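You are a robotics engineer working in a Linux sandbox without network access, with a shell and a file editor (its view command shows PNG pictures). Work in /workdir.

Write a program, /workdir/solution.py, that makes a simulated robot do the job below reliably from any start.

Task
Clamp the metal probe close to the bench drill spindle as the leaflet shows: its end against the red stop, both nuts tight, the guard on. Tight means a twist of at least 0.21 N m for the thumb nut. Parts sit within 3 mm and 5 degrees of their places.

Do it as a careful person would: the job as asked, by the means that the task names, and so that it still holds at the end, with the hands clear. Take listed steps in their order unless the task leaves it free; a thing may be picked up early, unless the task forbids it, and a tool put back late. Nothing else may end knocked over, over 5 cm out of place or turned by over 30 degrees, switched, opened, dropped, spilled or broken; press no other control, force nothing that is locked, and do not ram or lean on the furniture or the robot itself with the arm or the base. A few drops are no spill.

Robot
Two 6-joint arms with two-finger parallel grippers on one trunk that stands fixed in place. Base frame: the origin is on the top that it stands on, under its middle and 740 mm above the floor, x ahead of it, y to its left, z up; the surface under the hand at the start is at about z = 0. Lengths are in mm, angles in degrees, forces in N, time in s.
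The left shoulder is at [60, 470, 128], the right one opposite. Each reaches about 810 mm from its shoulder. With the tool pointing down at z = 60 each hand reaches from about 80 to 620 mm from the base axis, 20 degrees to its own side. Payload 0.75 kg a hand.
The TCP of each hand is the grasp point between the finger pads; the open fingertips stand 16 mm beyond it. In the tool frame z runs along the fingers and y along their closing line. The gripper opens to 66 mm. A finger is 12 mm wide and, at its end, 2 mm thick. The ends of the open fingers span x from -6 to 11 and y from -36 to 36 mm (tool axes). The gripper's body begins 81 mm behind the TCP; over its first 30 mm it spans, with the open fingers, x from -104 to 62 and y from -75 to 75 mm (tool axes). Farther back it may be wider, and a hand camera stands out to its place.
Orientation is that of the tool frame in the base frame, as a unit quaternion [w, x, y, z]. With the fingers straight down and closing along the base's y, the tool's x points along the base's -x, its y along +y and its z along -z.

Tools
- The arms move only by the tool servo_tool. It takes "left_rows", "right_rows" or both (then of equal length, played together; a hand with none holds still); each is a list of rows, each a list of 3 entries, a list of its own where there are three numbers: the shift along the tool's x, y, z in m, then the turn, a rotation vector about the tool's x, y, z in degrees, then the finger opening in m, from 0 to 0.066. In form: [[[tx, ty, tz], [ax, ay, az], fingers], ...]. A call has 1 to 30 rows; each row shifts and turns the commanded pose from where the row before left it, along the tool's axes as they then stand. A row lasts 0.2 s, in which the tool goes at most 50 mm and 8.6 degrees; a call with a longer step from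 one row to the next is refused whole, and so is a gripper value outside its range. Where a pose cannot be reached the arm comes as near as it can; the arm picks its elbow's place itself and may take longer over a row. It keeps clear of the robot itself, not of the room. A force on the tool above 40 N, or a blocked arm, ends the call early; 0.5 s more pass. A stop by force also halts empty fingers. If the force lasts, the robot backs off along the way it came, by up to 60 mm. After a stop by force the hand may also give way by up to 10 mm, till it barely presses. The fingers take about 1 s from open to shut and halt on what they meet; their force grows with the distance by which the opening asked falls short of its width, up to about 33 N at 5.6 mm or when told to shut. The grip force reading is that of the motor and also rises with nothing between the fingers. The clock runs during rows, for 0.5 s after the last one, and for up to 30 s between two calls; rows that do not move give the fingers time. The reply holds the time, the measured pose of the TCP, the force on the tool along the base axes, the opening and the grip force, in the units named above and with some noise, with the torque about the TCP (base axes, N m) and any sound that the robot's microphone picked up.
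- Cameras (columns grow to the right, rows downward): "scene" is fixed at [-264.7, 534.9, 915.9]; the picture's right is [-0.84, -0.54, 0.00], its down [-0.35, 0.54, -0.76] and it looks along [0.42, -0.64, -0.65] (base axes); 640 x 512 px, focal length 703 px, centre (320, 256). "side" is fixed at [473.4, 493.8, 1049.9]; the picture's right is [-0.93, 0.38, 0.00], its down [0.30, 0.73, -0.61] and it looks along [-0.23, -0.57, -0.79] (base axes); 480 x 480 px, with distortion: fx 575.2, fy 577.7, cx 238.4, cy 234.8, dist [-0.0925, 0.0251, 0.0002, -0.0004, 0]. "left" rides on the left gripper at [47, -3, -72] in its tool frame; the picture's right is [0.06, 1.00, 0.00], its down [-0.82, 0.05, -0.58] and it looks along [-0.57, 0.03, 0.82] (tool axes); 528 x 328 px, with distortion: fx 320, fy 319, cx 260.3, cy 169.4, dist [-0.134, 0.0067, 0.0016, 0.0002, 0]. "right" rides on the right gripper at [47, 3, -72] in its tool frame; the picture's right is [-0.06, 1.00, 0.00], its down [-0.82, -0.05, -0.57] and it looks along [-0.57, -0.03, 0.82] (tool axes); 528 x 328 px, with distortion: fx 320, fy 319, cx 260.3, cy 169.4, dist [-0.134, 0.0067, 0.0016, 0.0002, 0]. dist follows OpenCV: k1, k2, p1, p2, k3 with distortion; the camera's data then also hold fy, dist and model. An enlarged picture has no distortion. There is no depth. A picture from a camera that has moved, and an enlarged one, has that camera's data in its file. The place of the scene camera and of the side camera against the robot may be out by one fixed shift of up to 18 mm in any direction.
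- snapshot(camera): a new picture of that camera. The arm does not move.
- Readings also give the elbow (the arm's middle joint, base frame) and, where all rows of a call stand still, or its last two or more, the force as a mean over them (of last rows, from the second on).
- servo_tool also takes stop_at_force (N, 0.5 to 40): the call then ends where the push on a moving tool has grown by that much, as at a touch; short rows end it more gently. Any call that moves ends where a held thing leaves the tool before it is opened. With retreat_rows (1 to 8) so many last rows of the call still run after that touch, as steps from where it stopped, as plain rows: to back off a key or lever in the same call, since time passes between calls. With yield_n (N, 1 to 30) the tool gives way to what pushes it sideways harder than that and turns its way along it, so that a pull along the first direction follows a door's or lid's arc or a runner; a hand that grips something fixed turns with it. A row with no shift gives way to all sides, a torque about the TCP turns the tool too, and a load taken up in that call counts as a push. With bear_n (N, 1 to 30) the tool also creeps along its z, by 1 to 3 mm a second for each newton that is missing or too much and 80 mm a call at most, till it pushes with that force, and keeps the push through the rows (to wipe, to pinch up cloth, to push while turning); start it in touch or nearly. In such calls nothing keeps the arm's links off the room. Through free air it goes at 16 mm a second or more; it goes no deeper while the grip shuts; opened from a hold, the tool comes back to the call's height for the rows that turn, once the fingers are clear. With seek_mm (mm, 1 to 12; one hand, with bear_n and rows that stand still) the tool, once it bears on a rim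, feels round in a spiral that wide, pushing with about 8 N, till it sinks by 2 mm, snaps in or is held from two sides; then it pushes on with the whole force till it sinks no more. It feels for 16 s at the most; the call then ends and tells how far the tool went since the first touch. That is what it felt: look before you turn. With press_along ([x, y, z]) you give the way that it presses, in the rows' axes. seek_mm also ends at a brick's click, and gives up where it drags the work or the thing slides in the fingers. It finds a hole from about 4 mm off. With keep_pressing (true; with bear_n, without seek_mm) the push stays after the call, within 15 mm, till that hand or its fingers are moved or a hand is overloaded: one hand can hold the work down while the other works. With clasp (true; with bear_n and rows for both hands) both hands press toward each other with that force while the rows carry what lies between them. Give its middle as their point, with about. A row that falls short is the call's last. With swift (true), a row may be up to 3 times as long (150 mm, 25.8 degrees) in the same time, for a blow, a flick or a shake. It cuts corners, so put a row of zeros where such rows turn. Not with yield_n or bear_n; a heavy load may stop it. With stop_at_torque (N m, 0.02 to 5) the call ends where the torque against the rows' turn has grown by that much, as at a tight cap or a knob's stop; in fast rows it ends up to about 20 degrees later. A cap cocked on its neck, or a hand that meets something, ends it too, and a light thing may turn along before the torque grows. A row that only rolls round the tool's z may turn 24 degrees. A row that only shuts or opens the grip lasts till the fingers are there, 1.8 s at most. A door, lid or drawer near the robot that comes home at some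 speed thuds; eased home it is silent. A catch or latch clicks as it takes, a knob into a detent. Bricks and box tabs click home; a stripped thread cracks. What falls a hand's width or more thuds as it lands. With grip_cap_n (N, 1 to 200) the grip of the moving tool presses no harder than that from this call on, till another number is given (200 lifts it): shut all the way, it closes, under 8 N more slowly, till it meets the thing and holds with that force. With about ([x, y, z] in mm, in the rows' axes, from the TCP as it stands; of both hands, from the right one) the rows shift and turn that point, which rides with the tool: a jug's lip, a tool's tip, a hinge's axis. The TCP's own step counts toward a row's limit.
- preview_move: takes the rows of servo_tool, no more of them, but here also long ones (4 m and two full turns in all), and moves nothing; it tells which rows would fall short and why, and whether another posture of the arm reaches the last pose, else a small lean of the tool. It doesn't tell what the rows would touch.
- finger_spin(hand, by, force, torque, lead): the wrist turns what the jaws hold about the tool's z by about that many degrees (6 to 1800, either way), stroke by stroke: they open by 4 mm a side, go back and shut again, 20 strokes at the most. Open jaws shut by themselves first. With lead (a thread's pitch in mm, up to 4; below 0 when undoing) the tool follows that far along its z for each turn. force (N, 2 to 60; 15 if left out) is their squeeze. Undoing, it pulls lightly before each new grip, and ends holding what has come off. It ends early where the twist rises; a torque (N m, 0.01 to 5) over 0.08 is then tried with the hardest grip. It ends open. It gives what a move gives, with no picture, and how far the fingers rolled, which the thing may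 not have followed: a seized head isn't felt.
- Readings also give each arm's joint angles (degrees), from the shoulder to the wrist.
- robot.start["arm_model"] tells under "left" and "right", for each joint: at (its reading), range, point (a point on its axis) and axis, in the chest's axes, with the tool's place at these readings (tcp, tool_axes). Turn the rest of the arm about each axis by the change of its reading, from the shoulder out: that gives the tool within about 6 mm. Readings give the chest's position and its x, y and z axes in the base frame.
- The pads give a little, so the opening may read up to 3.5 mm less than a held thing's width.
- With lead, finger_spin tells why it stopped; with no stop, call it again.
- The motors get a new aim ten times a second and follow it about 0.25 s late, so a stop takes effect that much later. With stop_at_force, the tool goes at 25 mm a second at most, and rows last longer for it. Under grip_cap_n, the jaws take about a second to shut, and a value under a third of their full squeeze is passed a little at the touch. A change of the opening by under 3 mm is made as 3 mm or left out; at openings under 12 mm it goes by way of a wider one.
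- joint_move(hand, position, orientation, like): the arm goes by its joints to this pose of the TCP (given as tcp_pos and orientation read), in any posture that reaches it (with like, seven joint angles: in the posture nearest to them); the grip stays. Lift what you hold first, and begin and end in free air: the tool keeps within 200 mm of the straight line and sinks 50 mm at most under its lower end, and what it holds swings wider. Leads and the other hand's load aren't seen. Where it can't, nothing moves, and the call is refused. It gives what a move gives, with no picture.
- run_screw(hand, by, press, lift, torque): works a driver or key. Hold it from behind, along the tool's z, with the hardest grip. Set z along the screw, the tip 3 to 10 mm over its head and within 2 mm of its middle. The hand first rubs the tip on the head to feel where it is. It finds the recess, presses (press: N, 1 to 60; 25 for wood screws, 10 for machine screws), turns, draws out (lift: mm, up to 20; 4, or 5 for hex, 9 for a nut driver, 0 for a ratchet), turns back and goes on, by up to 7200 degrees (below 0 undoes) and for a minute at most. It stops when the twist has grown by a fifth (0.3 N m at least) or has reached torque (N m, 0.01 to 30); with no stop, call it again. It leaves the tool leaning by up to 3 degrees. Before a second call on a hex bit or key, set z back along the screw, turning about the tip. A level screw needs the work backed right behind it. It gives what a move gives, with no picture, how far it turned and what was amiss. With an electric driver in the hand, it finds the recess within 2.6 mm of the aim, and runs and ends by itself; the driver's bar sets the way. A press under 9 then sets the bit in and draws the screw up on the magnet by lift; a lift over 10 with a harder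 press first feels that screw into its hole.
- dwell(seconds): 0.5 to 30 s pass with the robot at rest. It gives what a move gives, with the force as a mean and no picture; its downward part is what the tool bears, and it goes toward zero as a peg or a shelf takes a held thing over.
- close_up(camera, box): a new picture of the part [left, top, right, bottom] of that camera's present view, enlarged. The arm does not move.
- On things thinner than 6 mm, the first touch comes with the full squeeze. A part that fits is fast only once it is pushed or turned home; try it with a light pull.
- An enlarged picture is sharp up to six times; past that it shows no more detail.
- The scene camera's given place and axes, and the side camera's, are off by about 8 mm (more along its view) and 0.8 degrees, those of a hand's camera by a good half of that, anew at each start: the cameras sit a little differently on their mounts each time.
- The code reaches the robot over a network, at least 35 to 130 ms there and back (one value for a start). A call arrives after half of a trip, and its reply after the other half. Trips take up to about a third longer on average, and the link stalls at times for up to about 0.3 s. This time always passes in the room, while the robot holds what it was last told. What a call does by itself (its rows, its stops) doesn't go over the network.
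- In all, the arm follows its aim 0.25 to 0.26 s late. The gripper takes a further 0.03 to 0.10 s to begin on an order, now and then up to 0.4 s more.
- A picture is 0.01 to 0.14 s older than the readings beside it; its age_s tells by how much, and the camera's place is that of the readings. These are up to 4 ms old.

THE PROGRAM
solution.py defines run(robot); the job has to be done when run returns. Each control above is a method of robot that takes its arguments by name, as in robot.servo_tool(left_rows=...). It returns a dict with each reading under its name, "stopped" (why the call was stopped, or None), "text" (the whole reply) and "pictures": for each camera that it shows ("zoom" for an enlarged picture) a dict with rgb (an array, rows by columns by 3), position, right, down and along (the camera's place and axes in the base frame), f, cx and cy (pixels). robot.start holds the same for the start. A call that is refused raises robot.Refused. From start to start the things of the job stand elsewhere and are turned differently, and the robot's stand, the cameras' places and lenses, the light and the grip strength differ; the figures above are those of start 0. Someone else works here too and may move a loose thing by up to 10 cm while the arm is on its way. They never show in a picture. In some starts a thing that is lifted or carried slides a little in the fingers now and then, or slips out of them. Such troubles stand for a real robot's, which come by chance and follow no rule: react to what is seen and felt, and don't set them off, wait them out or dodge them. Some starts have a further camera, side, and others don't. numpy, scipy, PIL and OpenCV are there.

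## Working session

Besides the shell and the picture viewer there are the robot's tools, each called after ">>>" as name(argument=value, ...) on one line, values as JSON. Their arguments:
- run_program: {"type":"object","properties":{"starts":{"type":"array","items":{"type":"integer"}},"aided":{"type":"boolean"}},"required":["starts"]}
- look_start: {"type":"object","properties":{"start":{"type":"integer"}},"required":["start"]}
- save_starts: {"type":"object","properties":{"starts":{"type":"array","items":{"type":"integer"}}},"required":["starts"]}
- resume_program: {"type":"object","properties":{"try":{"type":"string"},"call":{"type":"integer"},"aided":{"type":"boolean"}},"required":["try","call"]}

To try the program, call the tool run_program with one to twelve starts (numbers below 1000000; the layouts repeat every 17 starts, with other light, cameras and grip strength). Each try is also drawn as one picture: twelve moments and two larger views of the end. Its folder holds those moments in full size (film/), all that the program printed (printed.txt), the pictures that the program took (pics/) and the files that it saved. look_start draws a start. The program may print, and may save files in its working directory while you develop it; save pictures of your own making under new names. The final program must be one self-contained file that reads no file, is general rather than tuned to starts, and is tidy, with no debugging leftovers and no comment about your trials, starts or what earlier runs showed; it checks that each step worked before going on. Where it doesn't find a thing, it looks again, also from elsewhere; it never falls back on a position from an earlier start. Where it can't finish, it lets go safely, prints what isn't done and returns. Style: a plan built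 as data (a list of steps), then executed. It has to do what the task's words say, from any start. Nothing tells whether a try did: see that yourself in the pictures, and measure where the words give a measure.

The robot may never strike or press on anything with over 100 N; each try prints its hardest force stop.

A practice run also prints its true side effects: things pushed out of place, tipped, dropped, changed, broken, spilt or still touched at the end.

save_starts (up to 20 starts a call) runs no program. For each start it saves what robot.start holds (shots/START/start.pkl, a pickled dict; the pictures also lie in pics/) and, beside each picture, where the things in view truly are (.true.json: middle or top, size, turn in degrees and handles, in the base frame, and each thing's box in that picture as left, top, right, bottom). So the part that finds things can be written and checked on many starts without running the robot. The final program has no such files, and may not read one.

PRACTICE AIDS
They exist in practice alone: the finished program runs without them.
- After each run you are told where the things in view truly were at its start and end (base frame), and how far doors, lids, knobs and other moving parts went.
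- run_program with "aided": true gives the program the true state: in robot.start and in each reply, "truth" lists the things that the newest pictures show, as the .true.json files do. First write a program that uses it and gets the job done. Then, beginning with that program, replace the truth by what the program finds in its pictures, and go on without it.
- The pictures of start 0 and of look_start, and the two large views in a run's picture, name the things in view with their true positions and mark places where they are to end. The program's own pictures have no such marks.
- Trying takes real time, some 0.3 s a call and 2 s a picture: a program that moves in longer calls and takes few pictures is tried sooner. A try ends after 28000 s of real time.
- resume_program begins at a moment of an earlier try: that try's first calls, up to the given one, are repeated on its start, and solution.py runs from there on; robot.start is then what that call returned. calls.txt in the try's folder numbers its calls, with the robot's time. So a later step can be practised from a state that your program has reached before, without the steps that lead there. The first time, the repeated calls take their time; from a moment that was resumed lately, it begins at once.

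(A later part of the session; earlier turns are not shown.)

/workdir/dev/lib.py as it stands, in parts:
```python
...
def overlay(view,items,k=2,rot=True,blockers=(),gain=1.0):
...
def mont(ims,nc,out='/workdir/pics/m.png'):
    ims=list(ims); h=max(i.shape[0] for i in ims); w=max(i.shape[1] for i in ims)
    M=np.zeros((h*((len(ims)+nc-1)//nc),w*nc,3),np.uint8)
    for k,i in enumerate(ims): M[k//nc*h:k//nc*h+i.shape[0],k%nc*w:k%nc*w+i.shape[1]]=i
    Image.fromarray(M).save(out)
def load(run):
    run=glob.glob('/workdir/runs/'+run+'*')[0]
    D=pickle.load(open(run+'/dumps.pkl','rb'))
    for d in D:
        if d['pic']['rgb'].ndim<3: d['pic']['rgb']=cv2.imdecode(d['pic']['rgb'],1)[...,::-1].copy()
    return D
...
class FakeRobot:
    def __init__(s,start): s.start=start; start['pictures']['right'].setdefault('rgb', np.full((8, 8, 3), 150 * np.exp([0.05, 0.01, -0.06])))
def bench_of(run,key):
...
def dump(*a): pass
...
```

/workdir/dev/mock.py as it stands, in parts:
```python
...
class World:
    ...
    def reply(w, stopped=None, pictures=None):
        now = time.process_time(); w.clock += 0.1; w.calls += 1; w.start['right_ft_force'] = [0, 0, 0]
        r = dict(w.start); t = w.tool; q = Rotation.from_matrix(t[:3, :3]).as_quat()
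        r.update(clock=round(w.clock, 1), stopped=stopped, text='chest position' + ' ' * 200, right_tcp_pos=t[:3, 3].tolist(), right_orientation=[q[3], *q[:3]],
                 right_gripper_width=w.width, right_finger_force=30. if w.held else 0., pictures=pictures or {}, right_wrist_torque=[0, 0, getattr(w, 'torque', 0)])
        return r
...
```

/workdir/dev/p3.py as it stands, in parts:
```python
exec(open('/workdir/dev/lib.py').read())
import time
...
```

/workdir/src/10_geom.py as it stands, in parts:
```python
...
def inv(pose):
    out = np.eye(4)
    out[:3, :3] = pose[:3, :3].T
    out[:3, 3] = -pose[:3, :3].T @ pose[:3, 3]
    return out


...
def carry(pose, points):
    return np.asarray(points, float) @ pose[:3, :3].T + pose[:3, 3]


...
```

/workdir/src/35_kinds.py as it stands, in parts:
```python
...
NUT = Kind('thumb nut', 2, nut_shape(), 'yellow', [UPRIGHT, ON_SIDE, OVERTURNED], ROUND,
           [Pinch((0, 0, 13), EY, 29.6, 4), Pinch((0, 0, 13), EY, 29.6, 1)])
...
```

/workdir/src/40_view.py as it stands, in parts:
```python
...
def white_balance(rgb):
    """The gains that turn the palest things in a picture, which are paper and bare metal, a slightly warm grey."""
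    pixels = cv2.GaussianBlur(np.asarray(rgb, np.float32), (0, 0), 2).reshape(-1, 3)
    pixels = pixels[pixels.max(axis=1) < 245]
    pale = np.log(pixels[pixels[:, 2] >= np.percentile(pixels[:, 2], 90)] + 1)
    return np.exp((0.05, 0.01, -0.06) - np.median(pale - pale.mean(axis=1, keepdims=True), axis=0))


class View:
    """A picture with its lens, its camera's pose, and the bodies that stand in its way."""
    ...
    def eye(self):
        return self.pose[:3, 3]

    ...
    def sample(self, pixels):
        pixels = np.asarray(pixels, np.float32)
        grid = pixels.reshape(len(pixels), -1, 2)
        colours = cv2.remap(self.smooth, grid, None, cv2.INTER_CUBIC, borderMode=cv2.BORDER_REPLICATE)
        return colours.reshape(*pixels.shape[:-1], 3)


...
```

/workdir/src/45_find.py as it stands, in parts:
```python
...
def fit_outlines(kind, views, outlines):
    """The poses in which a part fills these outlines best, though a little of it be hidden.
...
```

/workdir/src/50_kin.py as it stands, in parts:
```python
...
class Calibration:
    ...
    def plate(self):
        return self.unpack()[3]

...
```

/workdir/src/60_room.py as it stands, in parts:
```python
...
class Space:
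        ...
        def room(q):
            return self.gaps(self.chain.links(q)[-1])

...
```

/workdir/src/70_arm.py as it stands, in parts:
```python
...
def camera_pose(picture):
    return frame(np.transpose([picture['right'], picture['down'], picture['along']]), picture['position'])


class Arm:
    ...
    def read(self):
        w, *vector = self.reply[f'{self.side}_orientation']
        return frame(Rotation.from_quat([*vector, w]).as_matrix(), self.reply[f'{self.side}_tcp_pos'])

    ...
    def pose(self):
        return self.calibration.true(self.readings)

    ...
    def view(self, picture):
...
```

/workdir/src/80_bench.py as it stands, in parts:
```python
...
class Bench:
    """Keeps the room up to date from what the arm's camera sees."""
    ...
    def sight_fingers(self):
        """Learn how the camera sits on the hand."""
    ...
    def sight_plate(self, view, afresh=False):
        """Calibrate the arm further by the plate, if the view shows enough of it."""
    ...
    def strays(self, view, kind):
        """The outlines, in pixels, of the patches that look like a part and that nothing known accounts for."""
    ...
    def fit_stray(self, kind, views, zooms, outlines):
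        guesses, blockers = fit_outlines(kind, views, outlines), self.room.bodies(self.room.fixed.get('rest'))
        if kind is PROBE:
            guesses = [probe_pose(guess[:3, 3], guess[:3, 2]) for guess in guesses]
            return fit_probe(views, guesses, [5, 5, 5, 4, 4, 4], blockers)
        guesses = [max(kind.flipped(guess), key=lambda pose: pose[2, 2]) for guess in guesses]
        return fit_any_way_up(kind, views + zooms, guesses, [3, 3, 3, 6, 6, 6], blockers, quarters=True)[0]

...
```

View /workdir/pics/m.png

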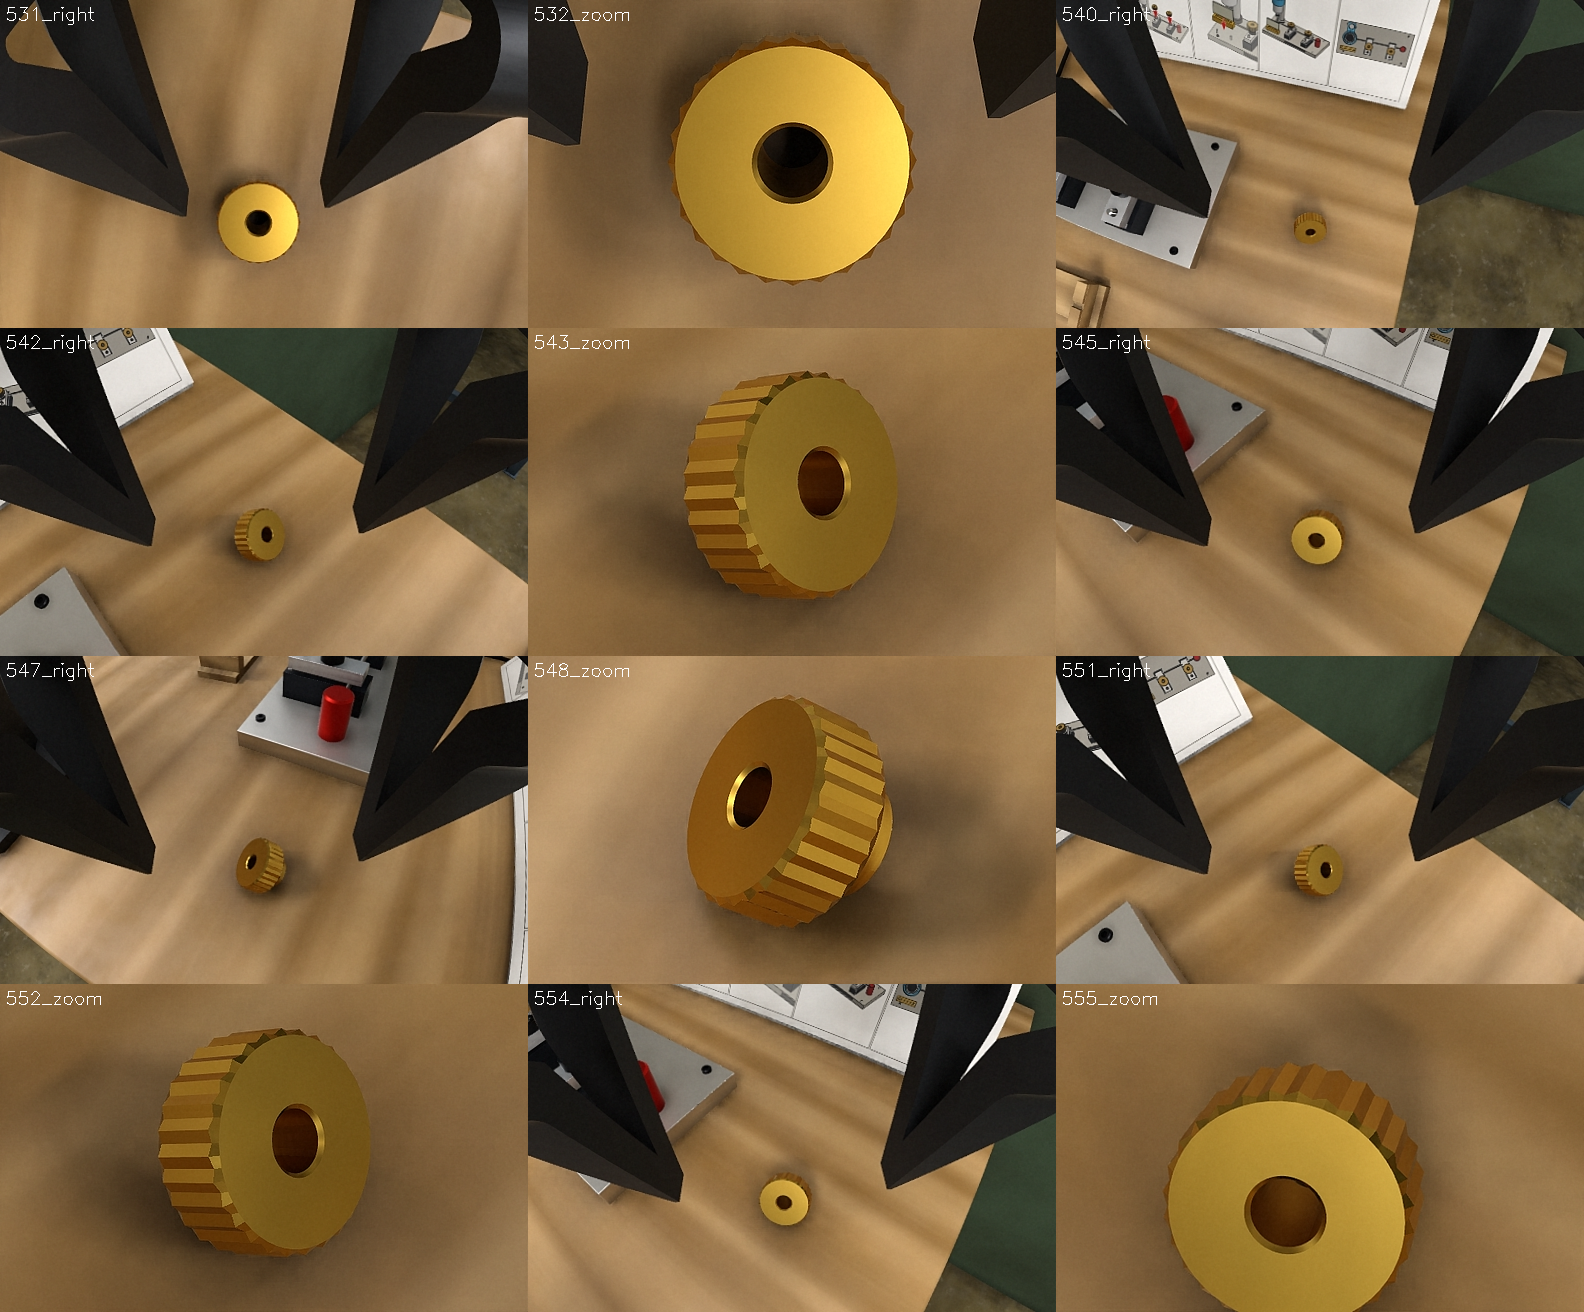

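```bash
cd /workdir; cat > dev/replay.py <<'EOF'
# offline calibration from the pictures of a clean run
exec(open('/workdir/dev/lib.py').read())
def picture(run,name):
    p=json.load(open(f'/workdir/runs/{run}/pics/{name}.json')); p['rgb']=np.array(Image.open(f'/workdir/runs/{run}/pics/{name}.png').convert('RGB')); return p
def names(run): return sorted((os.path.basename(f)[:-4] for f in glob.glob(f'/workdir/runs/{run}/pics/*.png') if 'right' in f or 'zoom' in f),key=lambda n:int(n.split('_')[0]))
def replay(run,upto=40):
    start=pickle.load(open('/workdir/runs/023_start400/states.pkl','rb'))[0]['start']
    N=names(run); first=picture(run,N[0])
    start['pictures']['right']['rgb']=first['rgb']
    b=Bench(FakeRobot(start)); arm=b.arm; arm.reply=dict(start)
    def put(p,width=None):
        tool=camera_pose(p)@inv(arm.calibration.given_mount)
        q=Rotation.from_matrix(tool[:3,:3]).as_quat()
        arm.reply.update(right_tcp_pos=tool[:3,3],right_orientation=[q[3],*q[:3]])
        if width: arm.reply['right_gripper_width']=width
        return arm.view(p)
    it=iter([n for n in N if not n.startswith('000')])
    arm.grip=lambda o: arm.reply.update(right_gripper_width=o)
    arm.look=lambda: put(picture(run,next(it))); arm.zoom=lambda *a: put(picture(run,next(it)))
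    b.sight_fingers()
    b.see=lambda name,width=66: put(picture(run,name),width)
    for n in list(it)[:upto]:
        if 'zoom' in n: continue
        v=b.see(n)
        ('plate' in b.room.fixed and b.sight_plate(v)) or (len(arm.calibration.sights)<9 and b.sight_plate(v,afresh=True))
    return b
EOF
cat > dev/y3.py <<'EOF'
exec(open('/workdir/dev/replay.py').read())
run='024_start413'
b=replay(run,16); print(b.arm.calibration.values, b.plate[:3,3])
pickle.dump((b.arm.calibration.values,b.arm.calibration.sights),open('/tmp/c413.pkl','wb'))
for pairs in ([('542_right','543_zoom'),('547_right','548_zoom')],[('551_right','552_zoom'),('554_right','555_zoom')],[('545_right','543_zoom')]):
    views=[b.see(a) for a,_ in pairs]; zooms=[b.see(z) for _,z in pairs]
    outl=[b.strays(v,NUT) for v in views]; print([len(o) for o in outl], [np.ptp(o[0],axis=0) for o in outl if o])
    if not all(outl): continue
    outl=[o[0] for o in outl]
    for g in fit_outlines(NUT,views,outl): print('guess',carry(g,NUT.middle),g[:3,2])
    fit=b.fit_stray(NUT,views,zooms,outl); print(carry(fit.pose,NUT.middle),fit.pose[:3,2],fit.score,fit.support)
    pickle.dump(([ (v.picture,v.pose,v.blockers) for v in views+zooms],outl),open('/tmp/v413_%s.pkl'%pairs[0][0][:3],'wb'))
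    mont([overlay(v,[(NUT.shape,fit.pose)],1) for v in views+zooms],2,'/workdir/pics/n%s.png'%pairs[0][0][:3])
EOF
python3 dev/y3.py
```

```text
fingers [-3.55  4.5   0.75 -0.07  0.09 -0.54] 0.88
fingers [-0.74 -0.02  1.55 -0.07  0.1  -0.08] 0.87
  plate [-2.07 -0.2  -0.44  0.03 -0.28  0.01] 0.74 354
  plate [-0.03  0.25 -0.51 -0.49  0.05 -0.32] 0.69 386
  plate [-0.82 -0.02  0.03  0.01  0.09 -0.02] 0.75 368
  plate [ 0.24  0.34 -0.2  -0.22 -0.18 -0.04] 0.68 372
  plate [ 0.4   0.63 -0.06  0.13 -0.06  0.1 ] 0.76 384
  plate [ 0.19  0.09 -0.5   0.08  0.15  0.02] 0.76 325
  plate [ 0.04  0.07 -0.11  0.1   0.04  0.  ] 0.82 348
  plate [-0.    0.09 -0.57  0.    0.23 -0.08] 0.75 309
  plate [-0.22  1.01 -0.4   0.37 -0.21  0.07] 0.74 375
  plate [ 0.26 -0.35  0.84 -0.06 -0.18  0.01] 0.81 237
  plate [-0.54 -0.16 -0.24 -0.04  0.05 -0.06] 0.72 237
  plate [-0.21  0.31 -0.09  0.05 -0.1   0.03] 0.8 180
  plate [-0.53 -0.16  0.28  0.1  -0.06  0.05] 0.7 392
  plate [-0.23 -0.1   0.64  0.18  0.12  0.09] 0.82 229
  plate [ 0.43  0.18 -0.07  0.39 -0.31  0.09] 0.82 91
[   0.     -0.34   -0.03    2.79   -0.67   -0.62    0.      0.      0.01    0.25    0.04   -0.03   -4.77   -1.9    -4.11   -0.08    0.16    0.37  325.83 -206.62    0.9 ] [ 325.83 -206.62   16.  ]
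[1, 1] [array([48., 52.], dtype=float32), array([47., 54.], dtype=float32)]
guess [ 330.   -441.12   16.41] [ 0.67  0.35 -0.65]
guess [ 330.39 -441.16   17.11] [ 0.46  0.31 -0.83]
guess [ 330.99 -439.25   17.21] [ 0.26 -0.19 -0.95]
guess [ 329.99 -440.35    9.5 ] [0. 0. 1.]
guess [ 334.18 -442.07   14.3 ] [-0.81  0.59  0.  ]
guess [ 334.52 -441.81    9.5 ] [ 0. -0. -1.]
[ 334.02 -439.15   13.39] [-0.7  -0.31  0.65] 0.6503228341328817 607.5766365503937
[1, 1] [array([47., 50.], dtype=float32), array([40., 30.], dtype=float32)]
guess [ 333.35 -437.68   17.  ] [-0.39 -0.65 -0.65]
guess [ 332.77 -437.6    17.86] [-0.5  -0.72 -0.48]
guess [ 333.67 -438.38   16.64] [-0.36 -0.43 -0.83]
guess [ 336.47 -438.55    9.5 ] [0. 0. 1.]
guess [ 334.63 -438.59   14.3 ] [-0.87 -0.5   0.  ]
guess [ 330.35 -438.69   25.5 ] [ 0. -0. -1.]
[ 331.83 -439.93   18.64] [ 0.03 -0.06 -1.  ] 0.2867782595027507 397.28280267880695
[0] []
```

```bash
cd /workdir; cat > dev/y4.py <<'EOF'
exec(open('/workdir/dev/replay.py').read())
import random
def masks(v):
    r,g,b=np.log(v.smooth+4).transpose(2,0,1)
    warm, red, bright = r - b, r - g, (r + g + b) / 3
    wood = (warm > 0.5) & (warm < 1.3) & (red > 0.17) & (red < 0.5) & (r > 4.2)
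    usual = [np.median(x[wood]) for x in (warm, red, bright)] if wood.mean() > 0.01 else (0.8, 0.27, 4.6)
    warm, red, bright = warm - usual[0], red - usual[1], bright - usual[2]
    old=(warm > 0.55) & (red < 0.65)
    new=(warm-red>0.25)&(red<-0.05)&(bright>0)
    return old,new&~old,warm,red,bright
ims=[]
items=[('024_start413','545_right'),('024_start413','554_right'),('024_start413','531_right')]
random.seed(1)
for s in range(412,424):
    run='024_start%d'%s; N=[n for n in names(run) if 'right' in n]
    items.append((run,random.choice(N[4:16])))
for run,n in items:
    p=picture(run,n); g=white_balance(picture(run,'000_right')['rgb']) if os.path.exists(f'runs/{run}/pics/000_right.png') else white_balance(picture(run,names(run)[0])['rgb'])
    p['rgb']=np.minimum(p['rgb']*g,255*g.min()); v=View(p,np.eye(4))
    o,nw,w,r,b=masks(v)
    if n in('545_right','554_right','531_right'):
        y,x={'545_right':(110,250),'554_right':(105,262),'531_right':(100,250)}[n]; print(v.rgb[y,x],w[y,x],r[y,x],b[y,x])
    im=v.rgb.astype(np.uint8).copy(); im[o]=(0,255,0); im[nw]=(255,0,255); ims.append(im[::-1,::-1])
mont(ims,3)
EOF
python3 dev/y4.py
```

```text
[203.18 159.04  58.75] 0.44711637 -0.031970024 0.1400814
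[203.18 159.04  60.68] 0.4140749 -0.028754711 0.068892
[245.6  209.36  78.98] 0.40826702 -0.10105181 0.30707407
```

View /workdir/pics/m.png

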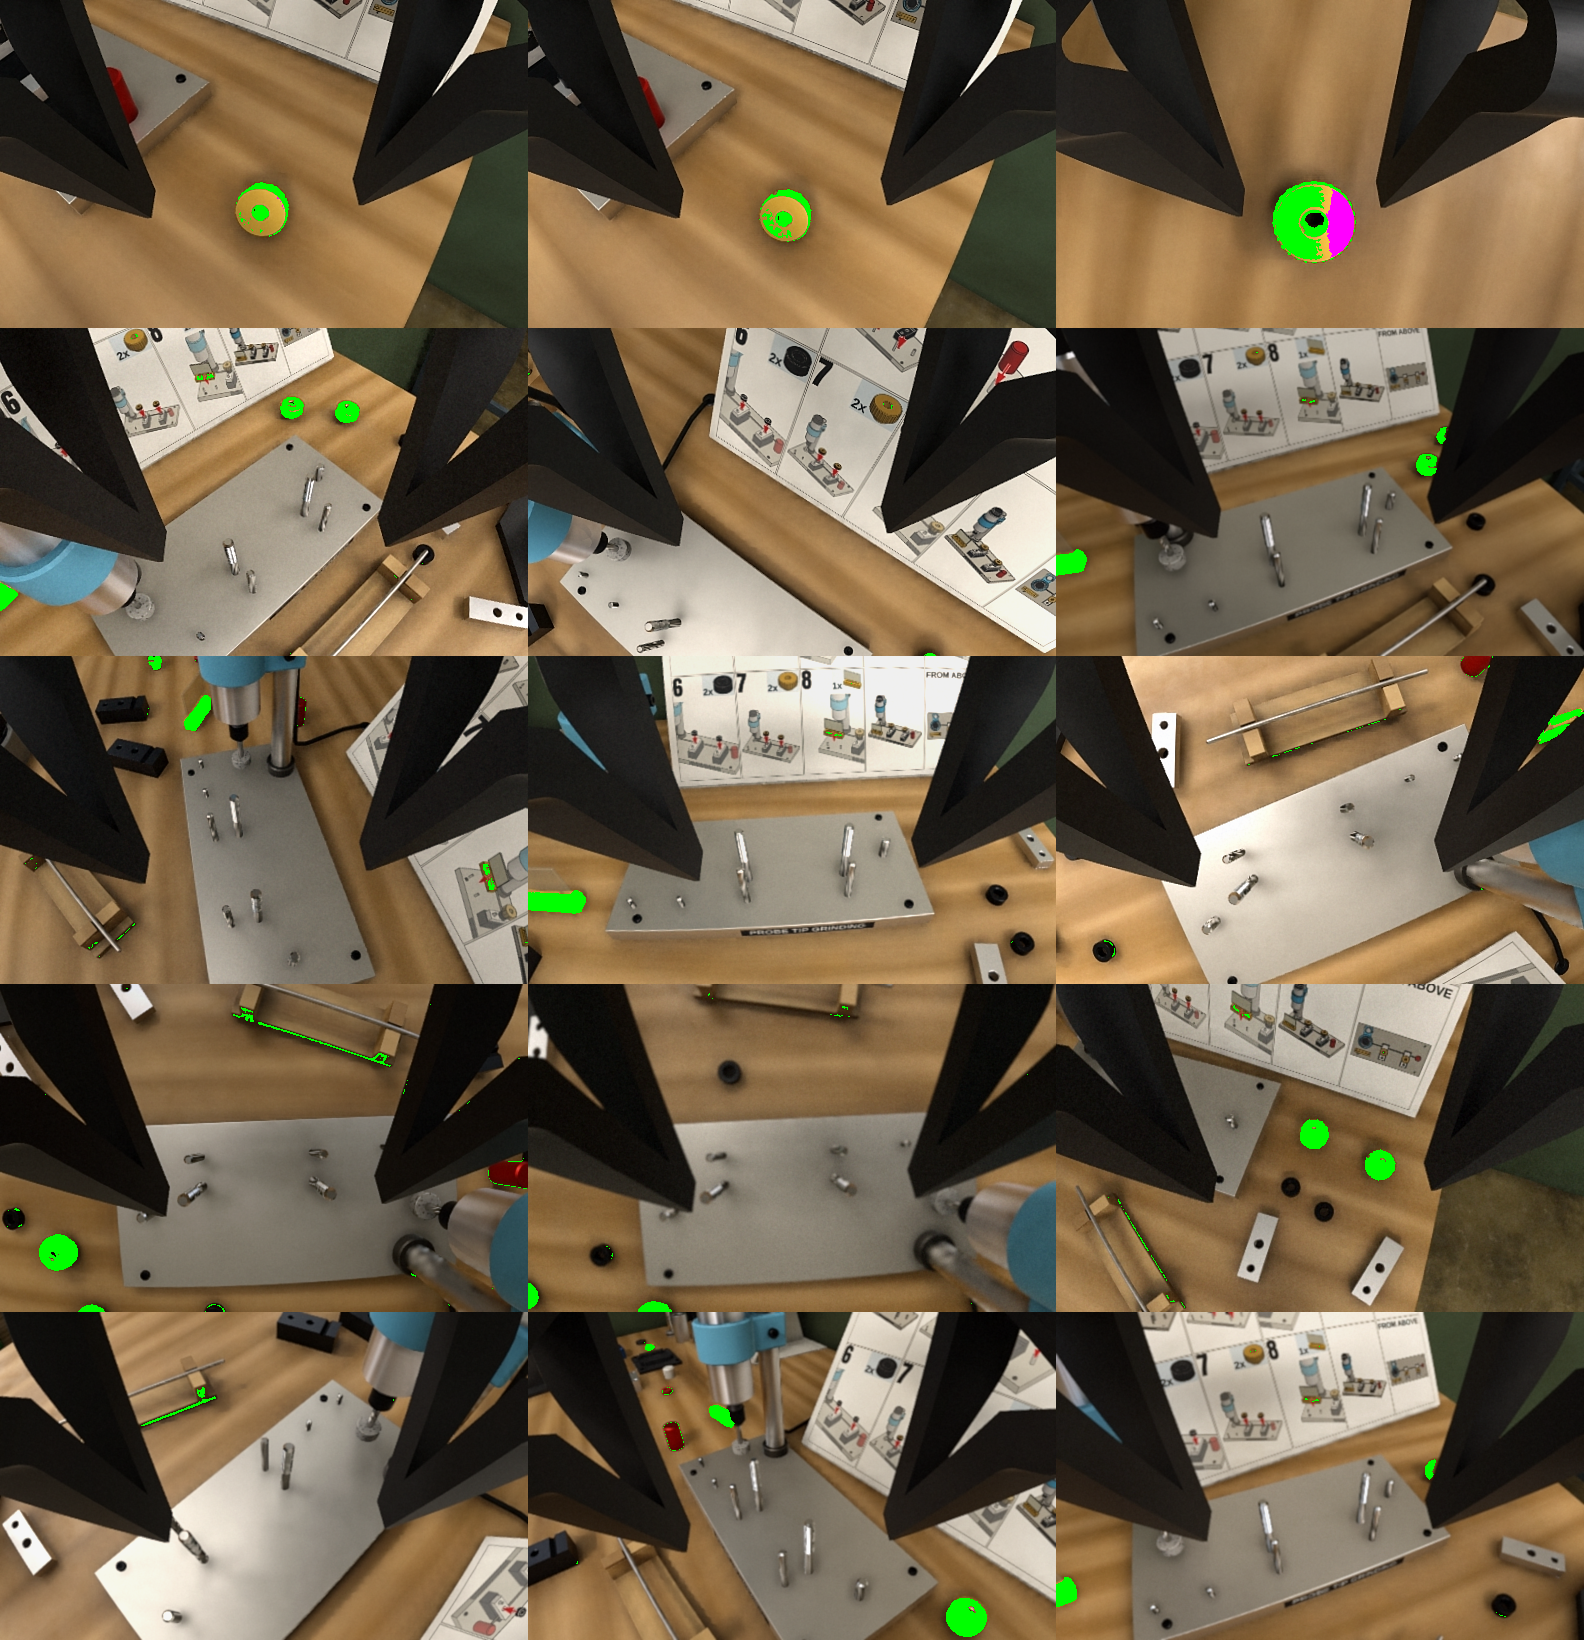

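```bash
cd /workdir; cat > dev/y5.py <<'EOF'
exec(open('/workdir/dev/replay.py').read())
import random
def masks(v):
    r,g,b=np.log(v.smooth+4).transpose(2,0,1)
    warm, red, bright = r - b, r - g, (r + g + b) / 3
    wood = (warm > 0.5) & (warm < 1.3) & (red > 0.17) & (red < 0.5) & (r > 4.2)
    usual = [np.median(x[wood]) for x in (warm, red, bright)] if wood.mean() > 0.01 else (0.8, 0.27, 4.6)
    warm, red, bright = warm - usual[0], red - usual[1], bright - usual[2]
    old=(warm > 0.55) & (red < 0.65)
    new=(warm-red>0.33)&(red<0.65)&(bright>-0.1)
    return old,new&~old
out=[]
random.seed(1)
for run in sorted(os.listdir('runs')):
    if not run.startswith(('024','023','016')): continue
    N=[n for n in names(run) if 'right' in n]; g=white_balance(picture(run,N[0])['rgb'])
    for n in random.sample(N,14)+(['545_right','554_right'] if run=='024_start413' else []):
        p=picture(run,n); p['rgb']=np.minimum(p['rgb']*g,255*g.min()); v=View(p,np.eye(4))
        o,nw=masks(v)
        far=nw&(cv2.dilate(o.astype(np.uint8),np.ones((21,21),np.uint8))==0)
        im=v.rgb.astype(np.uint8).copy(); im[o]=(0,255,0); im[nw]=(255,0,255)
        out.append((far.sum()+1e6*(n in('545_right','554_right') and run=='024_start413'),run,n,im[::-1,::-1]))
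out.sort(key=lambda x:-x[0]); print(len(out),[(int(a),r[-3:],n) for a,r,n,_ in out[:20]])
mont([x[3] for x in out[:12]],3)
EOF
python3 dev/y5.py
```

```text
506 [(1000000, '413', '545_right'), (1000000, '413', '554_right'), (4208, '208', '513_right'), (2338, '411', '454_right'), (2258, '411', '596_right'), (2204, '409', '503_right'), (2202, '421', '507_right'), (2150, '411', '594_right'), (2147, '421', '671_right'), (1925, '416', '560_right'), (1836, '207', '510_right'), (1616, '419', '496_right'), (1605, '207', '408_right'), (1492, '401', '471_right'), (1426, '422', '540_right'), (1406, '400', '594_right'), (1403, '400', '416_right'), (1394, '401', '682_right'), (1328, '419', '674_right'), (1293, '422', '569_right')]
```

View /workdir/pics/m.png

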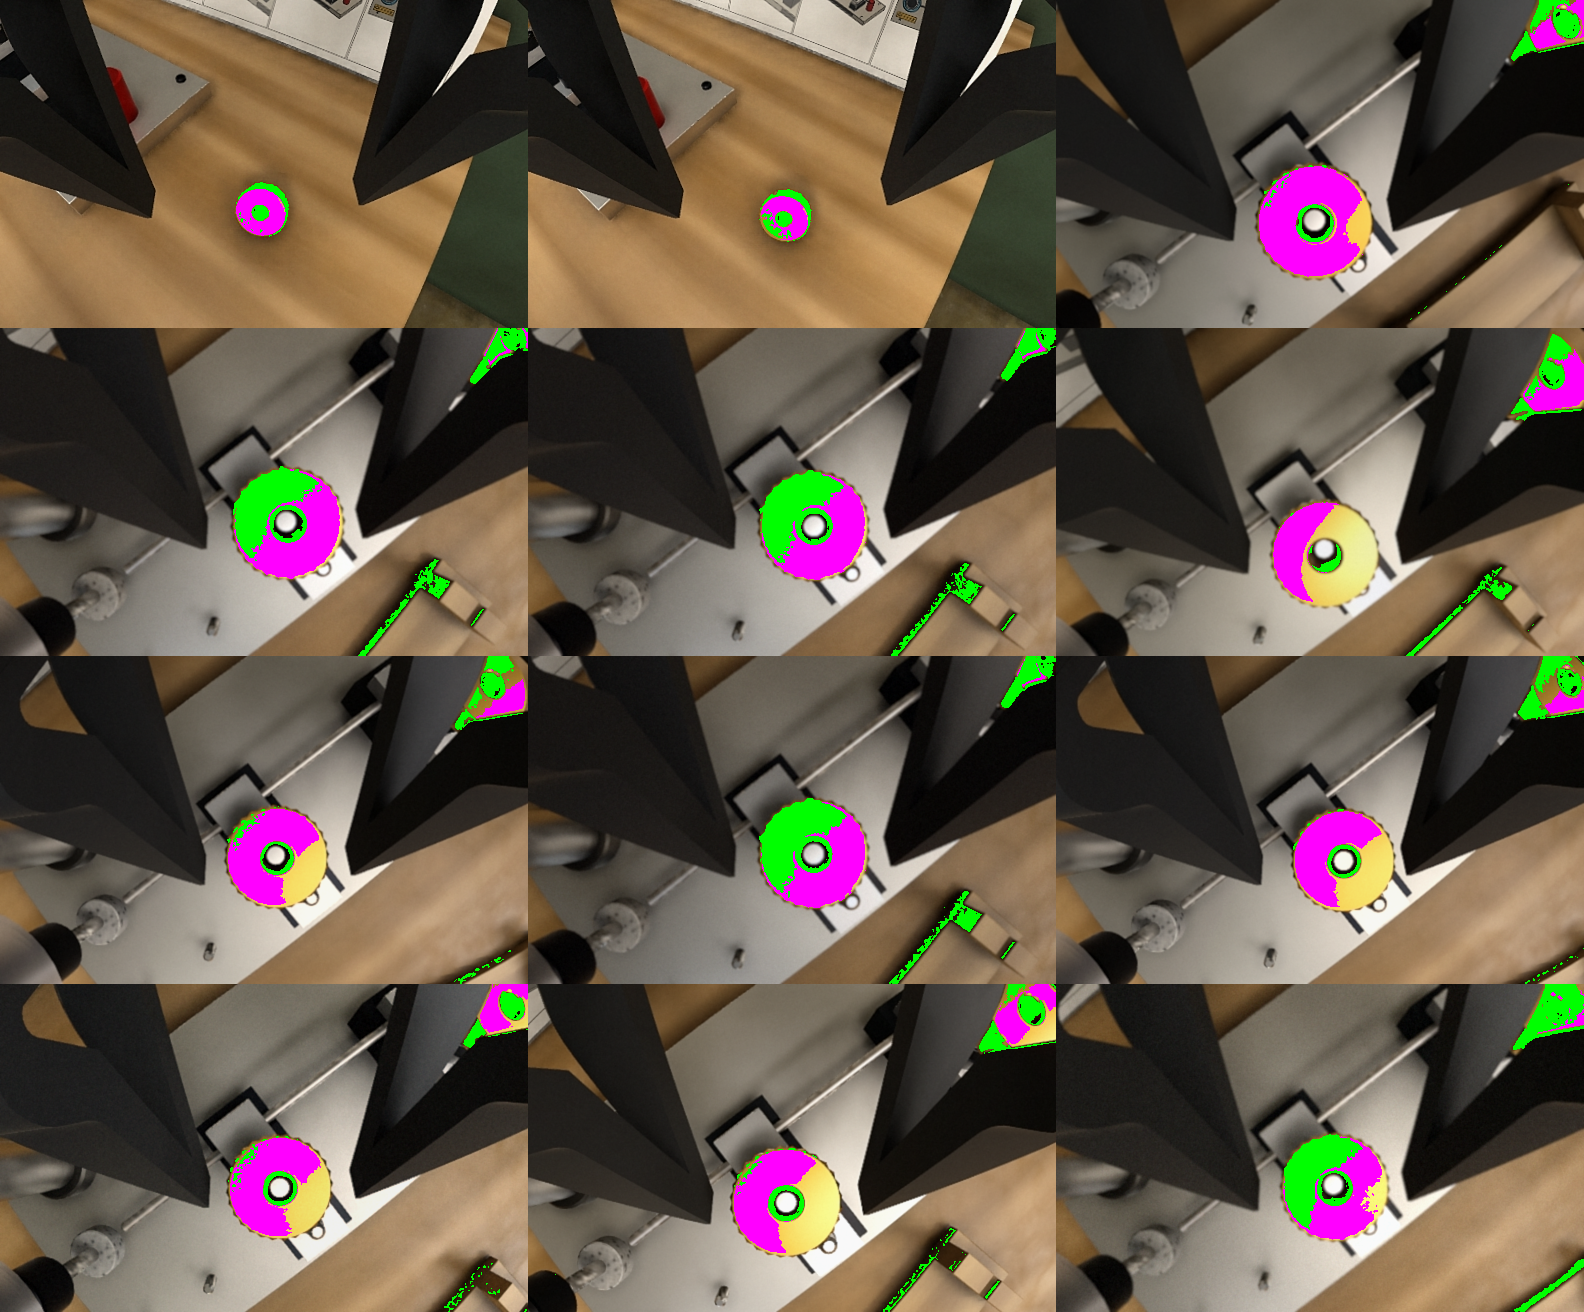

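```bash
cd /workdir; sed -i 's/    new=(warm-red>0.33)&(red<0.65)&(bright>-0.1)/    new=(warm-3*red>0.42)\&(warm>-0.15)\&(bright>-0.1)/; s/random.sample(N,14)/random.sample(N[:60],14 if len(N)>14 else len(N))/' dev/y5.py; python3 dev/y5.py
```

```text
506 [(1000000, '413', '545_right'), (1000000, '413', '554_right'), (30, '410', '035_right'), (13, '410', '016_right'), (11, '423', '005_right'), (8, '400', '000_right'), (7, '208', '005_right'), (5, '415', '016_right'), (3, '202', '258_right'), (3, '208', '002_right'), (3, '401', '014_right'), (1, '211', '165_right'), (1, '406', '243_right'), (1, '406', '002_right'), (1, '415', '011_right'), (0, '200', '011_right'), (0, '200', '050_right'), (0, '200', '070_right'), (0, '200', '005_right'), (0, '200', '021_right')]
```

View /workdir/pics/m.png

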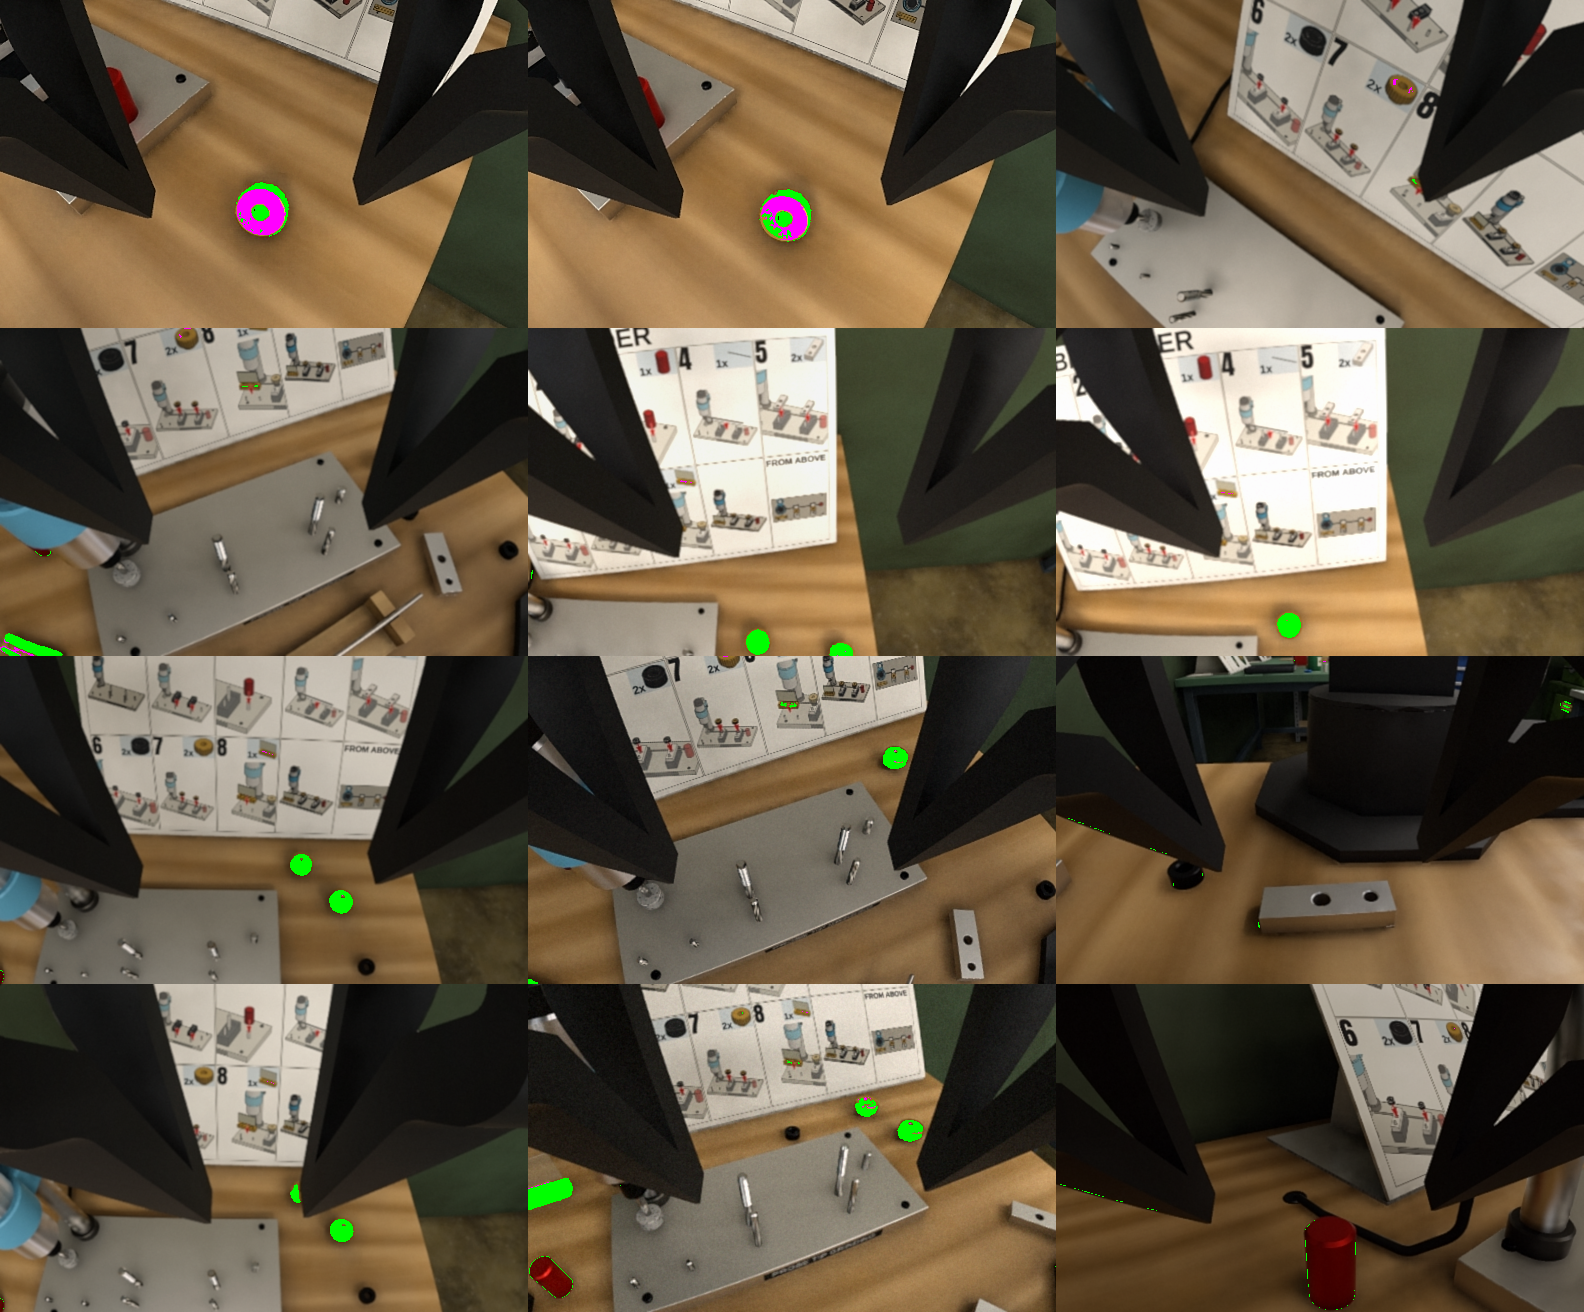

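```bash
cd /workdir; ls; ls dev; ls runs | tail -30; wc -l src/*.py solution.py; diff -rq src dev/src_bak_024
```

```text
__pycache__
dev
ov.py
pics
runs
shots
solution.py
src
start0
base.py
c1.py
c2.py
cal.py
cal_008_start1.pkl
cal_008_start2.pkl
cal_008_start3.pkl
cal_008_start4.pkl
d1.py
d2.py
dry.py
e1.py
e10.py
e2.py
e3.py
e4.py
e5.py
e7.py
e8.py
e9.py
ed.py
ev.sh
f1.py
g1.py
h1.py
h2.py
hooks.py
k1.py
k2.py
k3.py
k4.py
k_008_start1.pkl
k_008_start2.pkl
k_008_start3.pkl
k_008_start4.pkl
leaflets.json
lf.py
lf2.py
lib.py
m1.py
mk.sh
mock.py
mocks.sh
mont.py
mover.py
n1.py
o1.py
p1.py
p2.py
p3.py
p4.py
pp.pkl
pp2.pkl
pp3.pkl
r1.py
r2.py
replay.py
resume.py
sh.py
show.py
src_bak_014
src_bak_015
src_bak_016
src_bak_023
src_bak_024
strapstat.sh
t1.py
t2.py
t3.py
t4.py
t5.py
t6.py
t7.py
t8.py
t9.py
unused.py
v1.py
v2.py
v3.py
v4.py
v5.py
v6.py
x13.py
x15.py
x16.py
xv.py
y1.py
y2.py
y3.py
y4.py
y5.py
016_start208
016_start209
016_start210
016_start211
021_start206
022_start206
023_start400
023_start401
023_start402
023_start403
023_start404
023_start405
023_start406
023_start407
023_start408
023_start409
023_start410
023_start411
024_start412
024_start413
024_start414
024_start415
024_start416
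024_start417
024_start418
024_start419
024_start420
024_start421
024_start422
024_start423
   121 src/10_geom.py
   141 src/20_shape.py
   126 src/30_models.py
    73 src/35_kinds.py
   173 src/40_view.py
   246 src/45_find.py
   135 src/50_kin.py
   148 src/60_room.py
   224 src/70_arm.py
   293 src/80_bench.py
   170 src/85_choose.py
   624 src/90_job.py
  2430 solution.py
  4904 total
```

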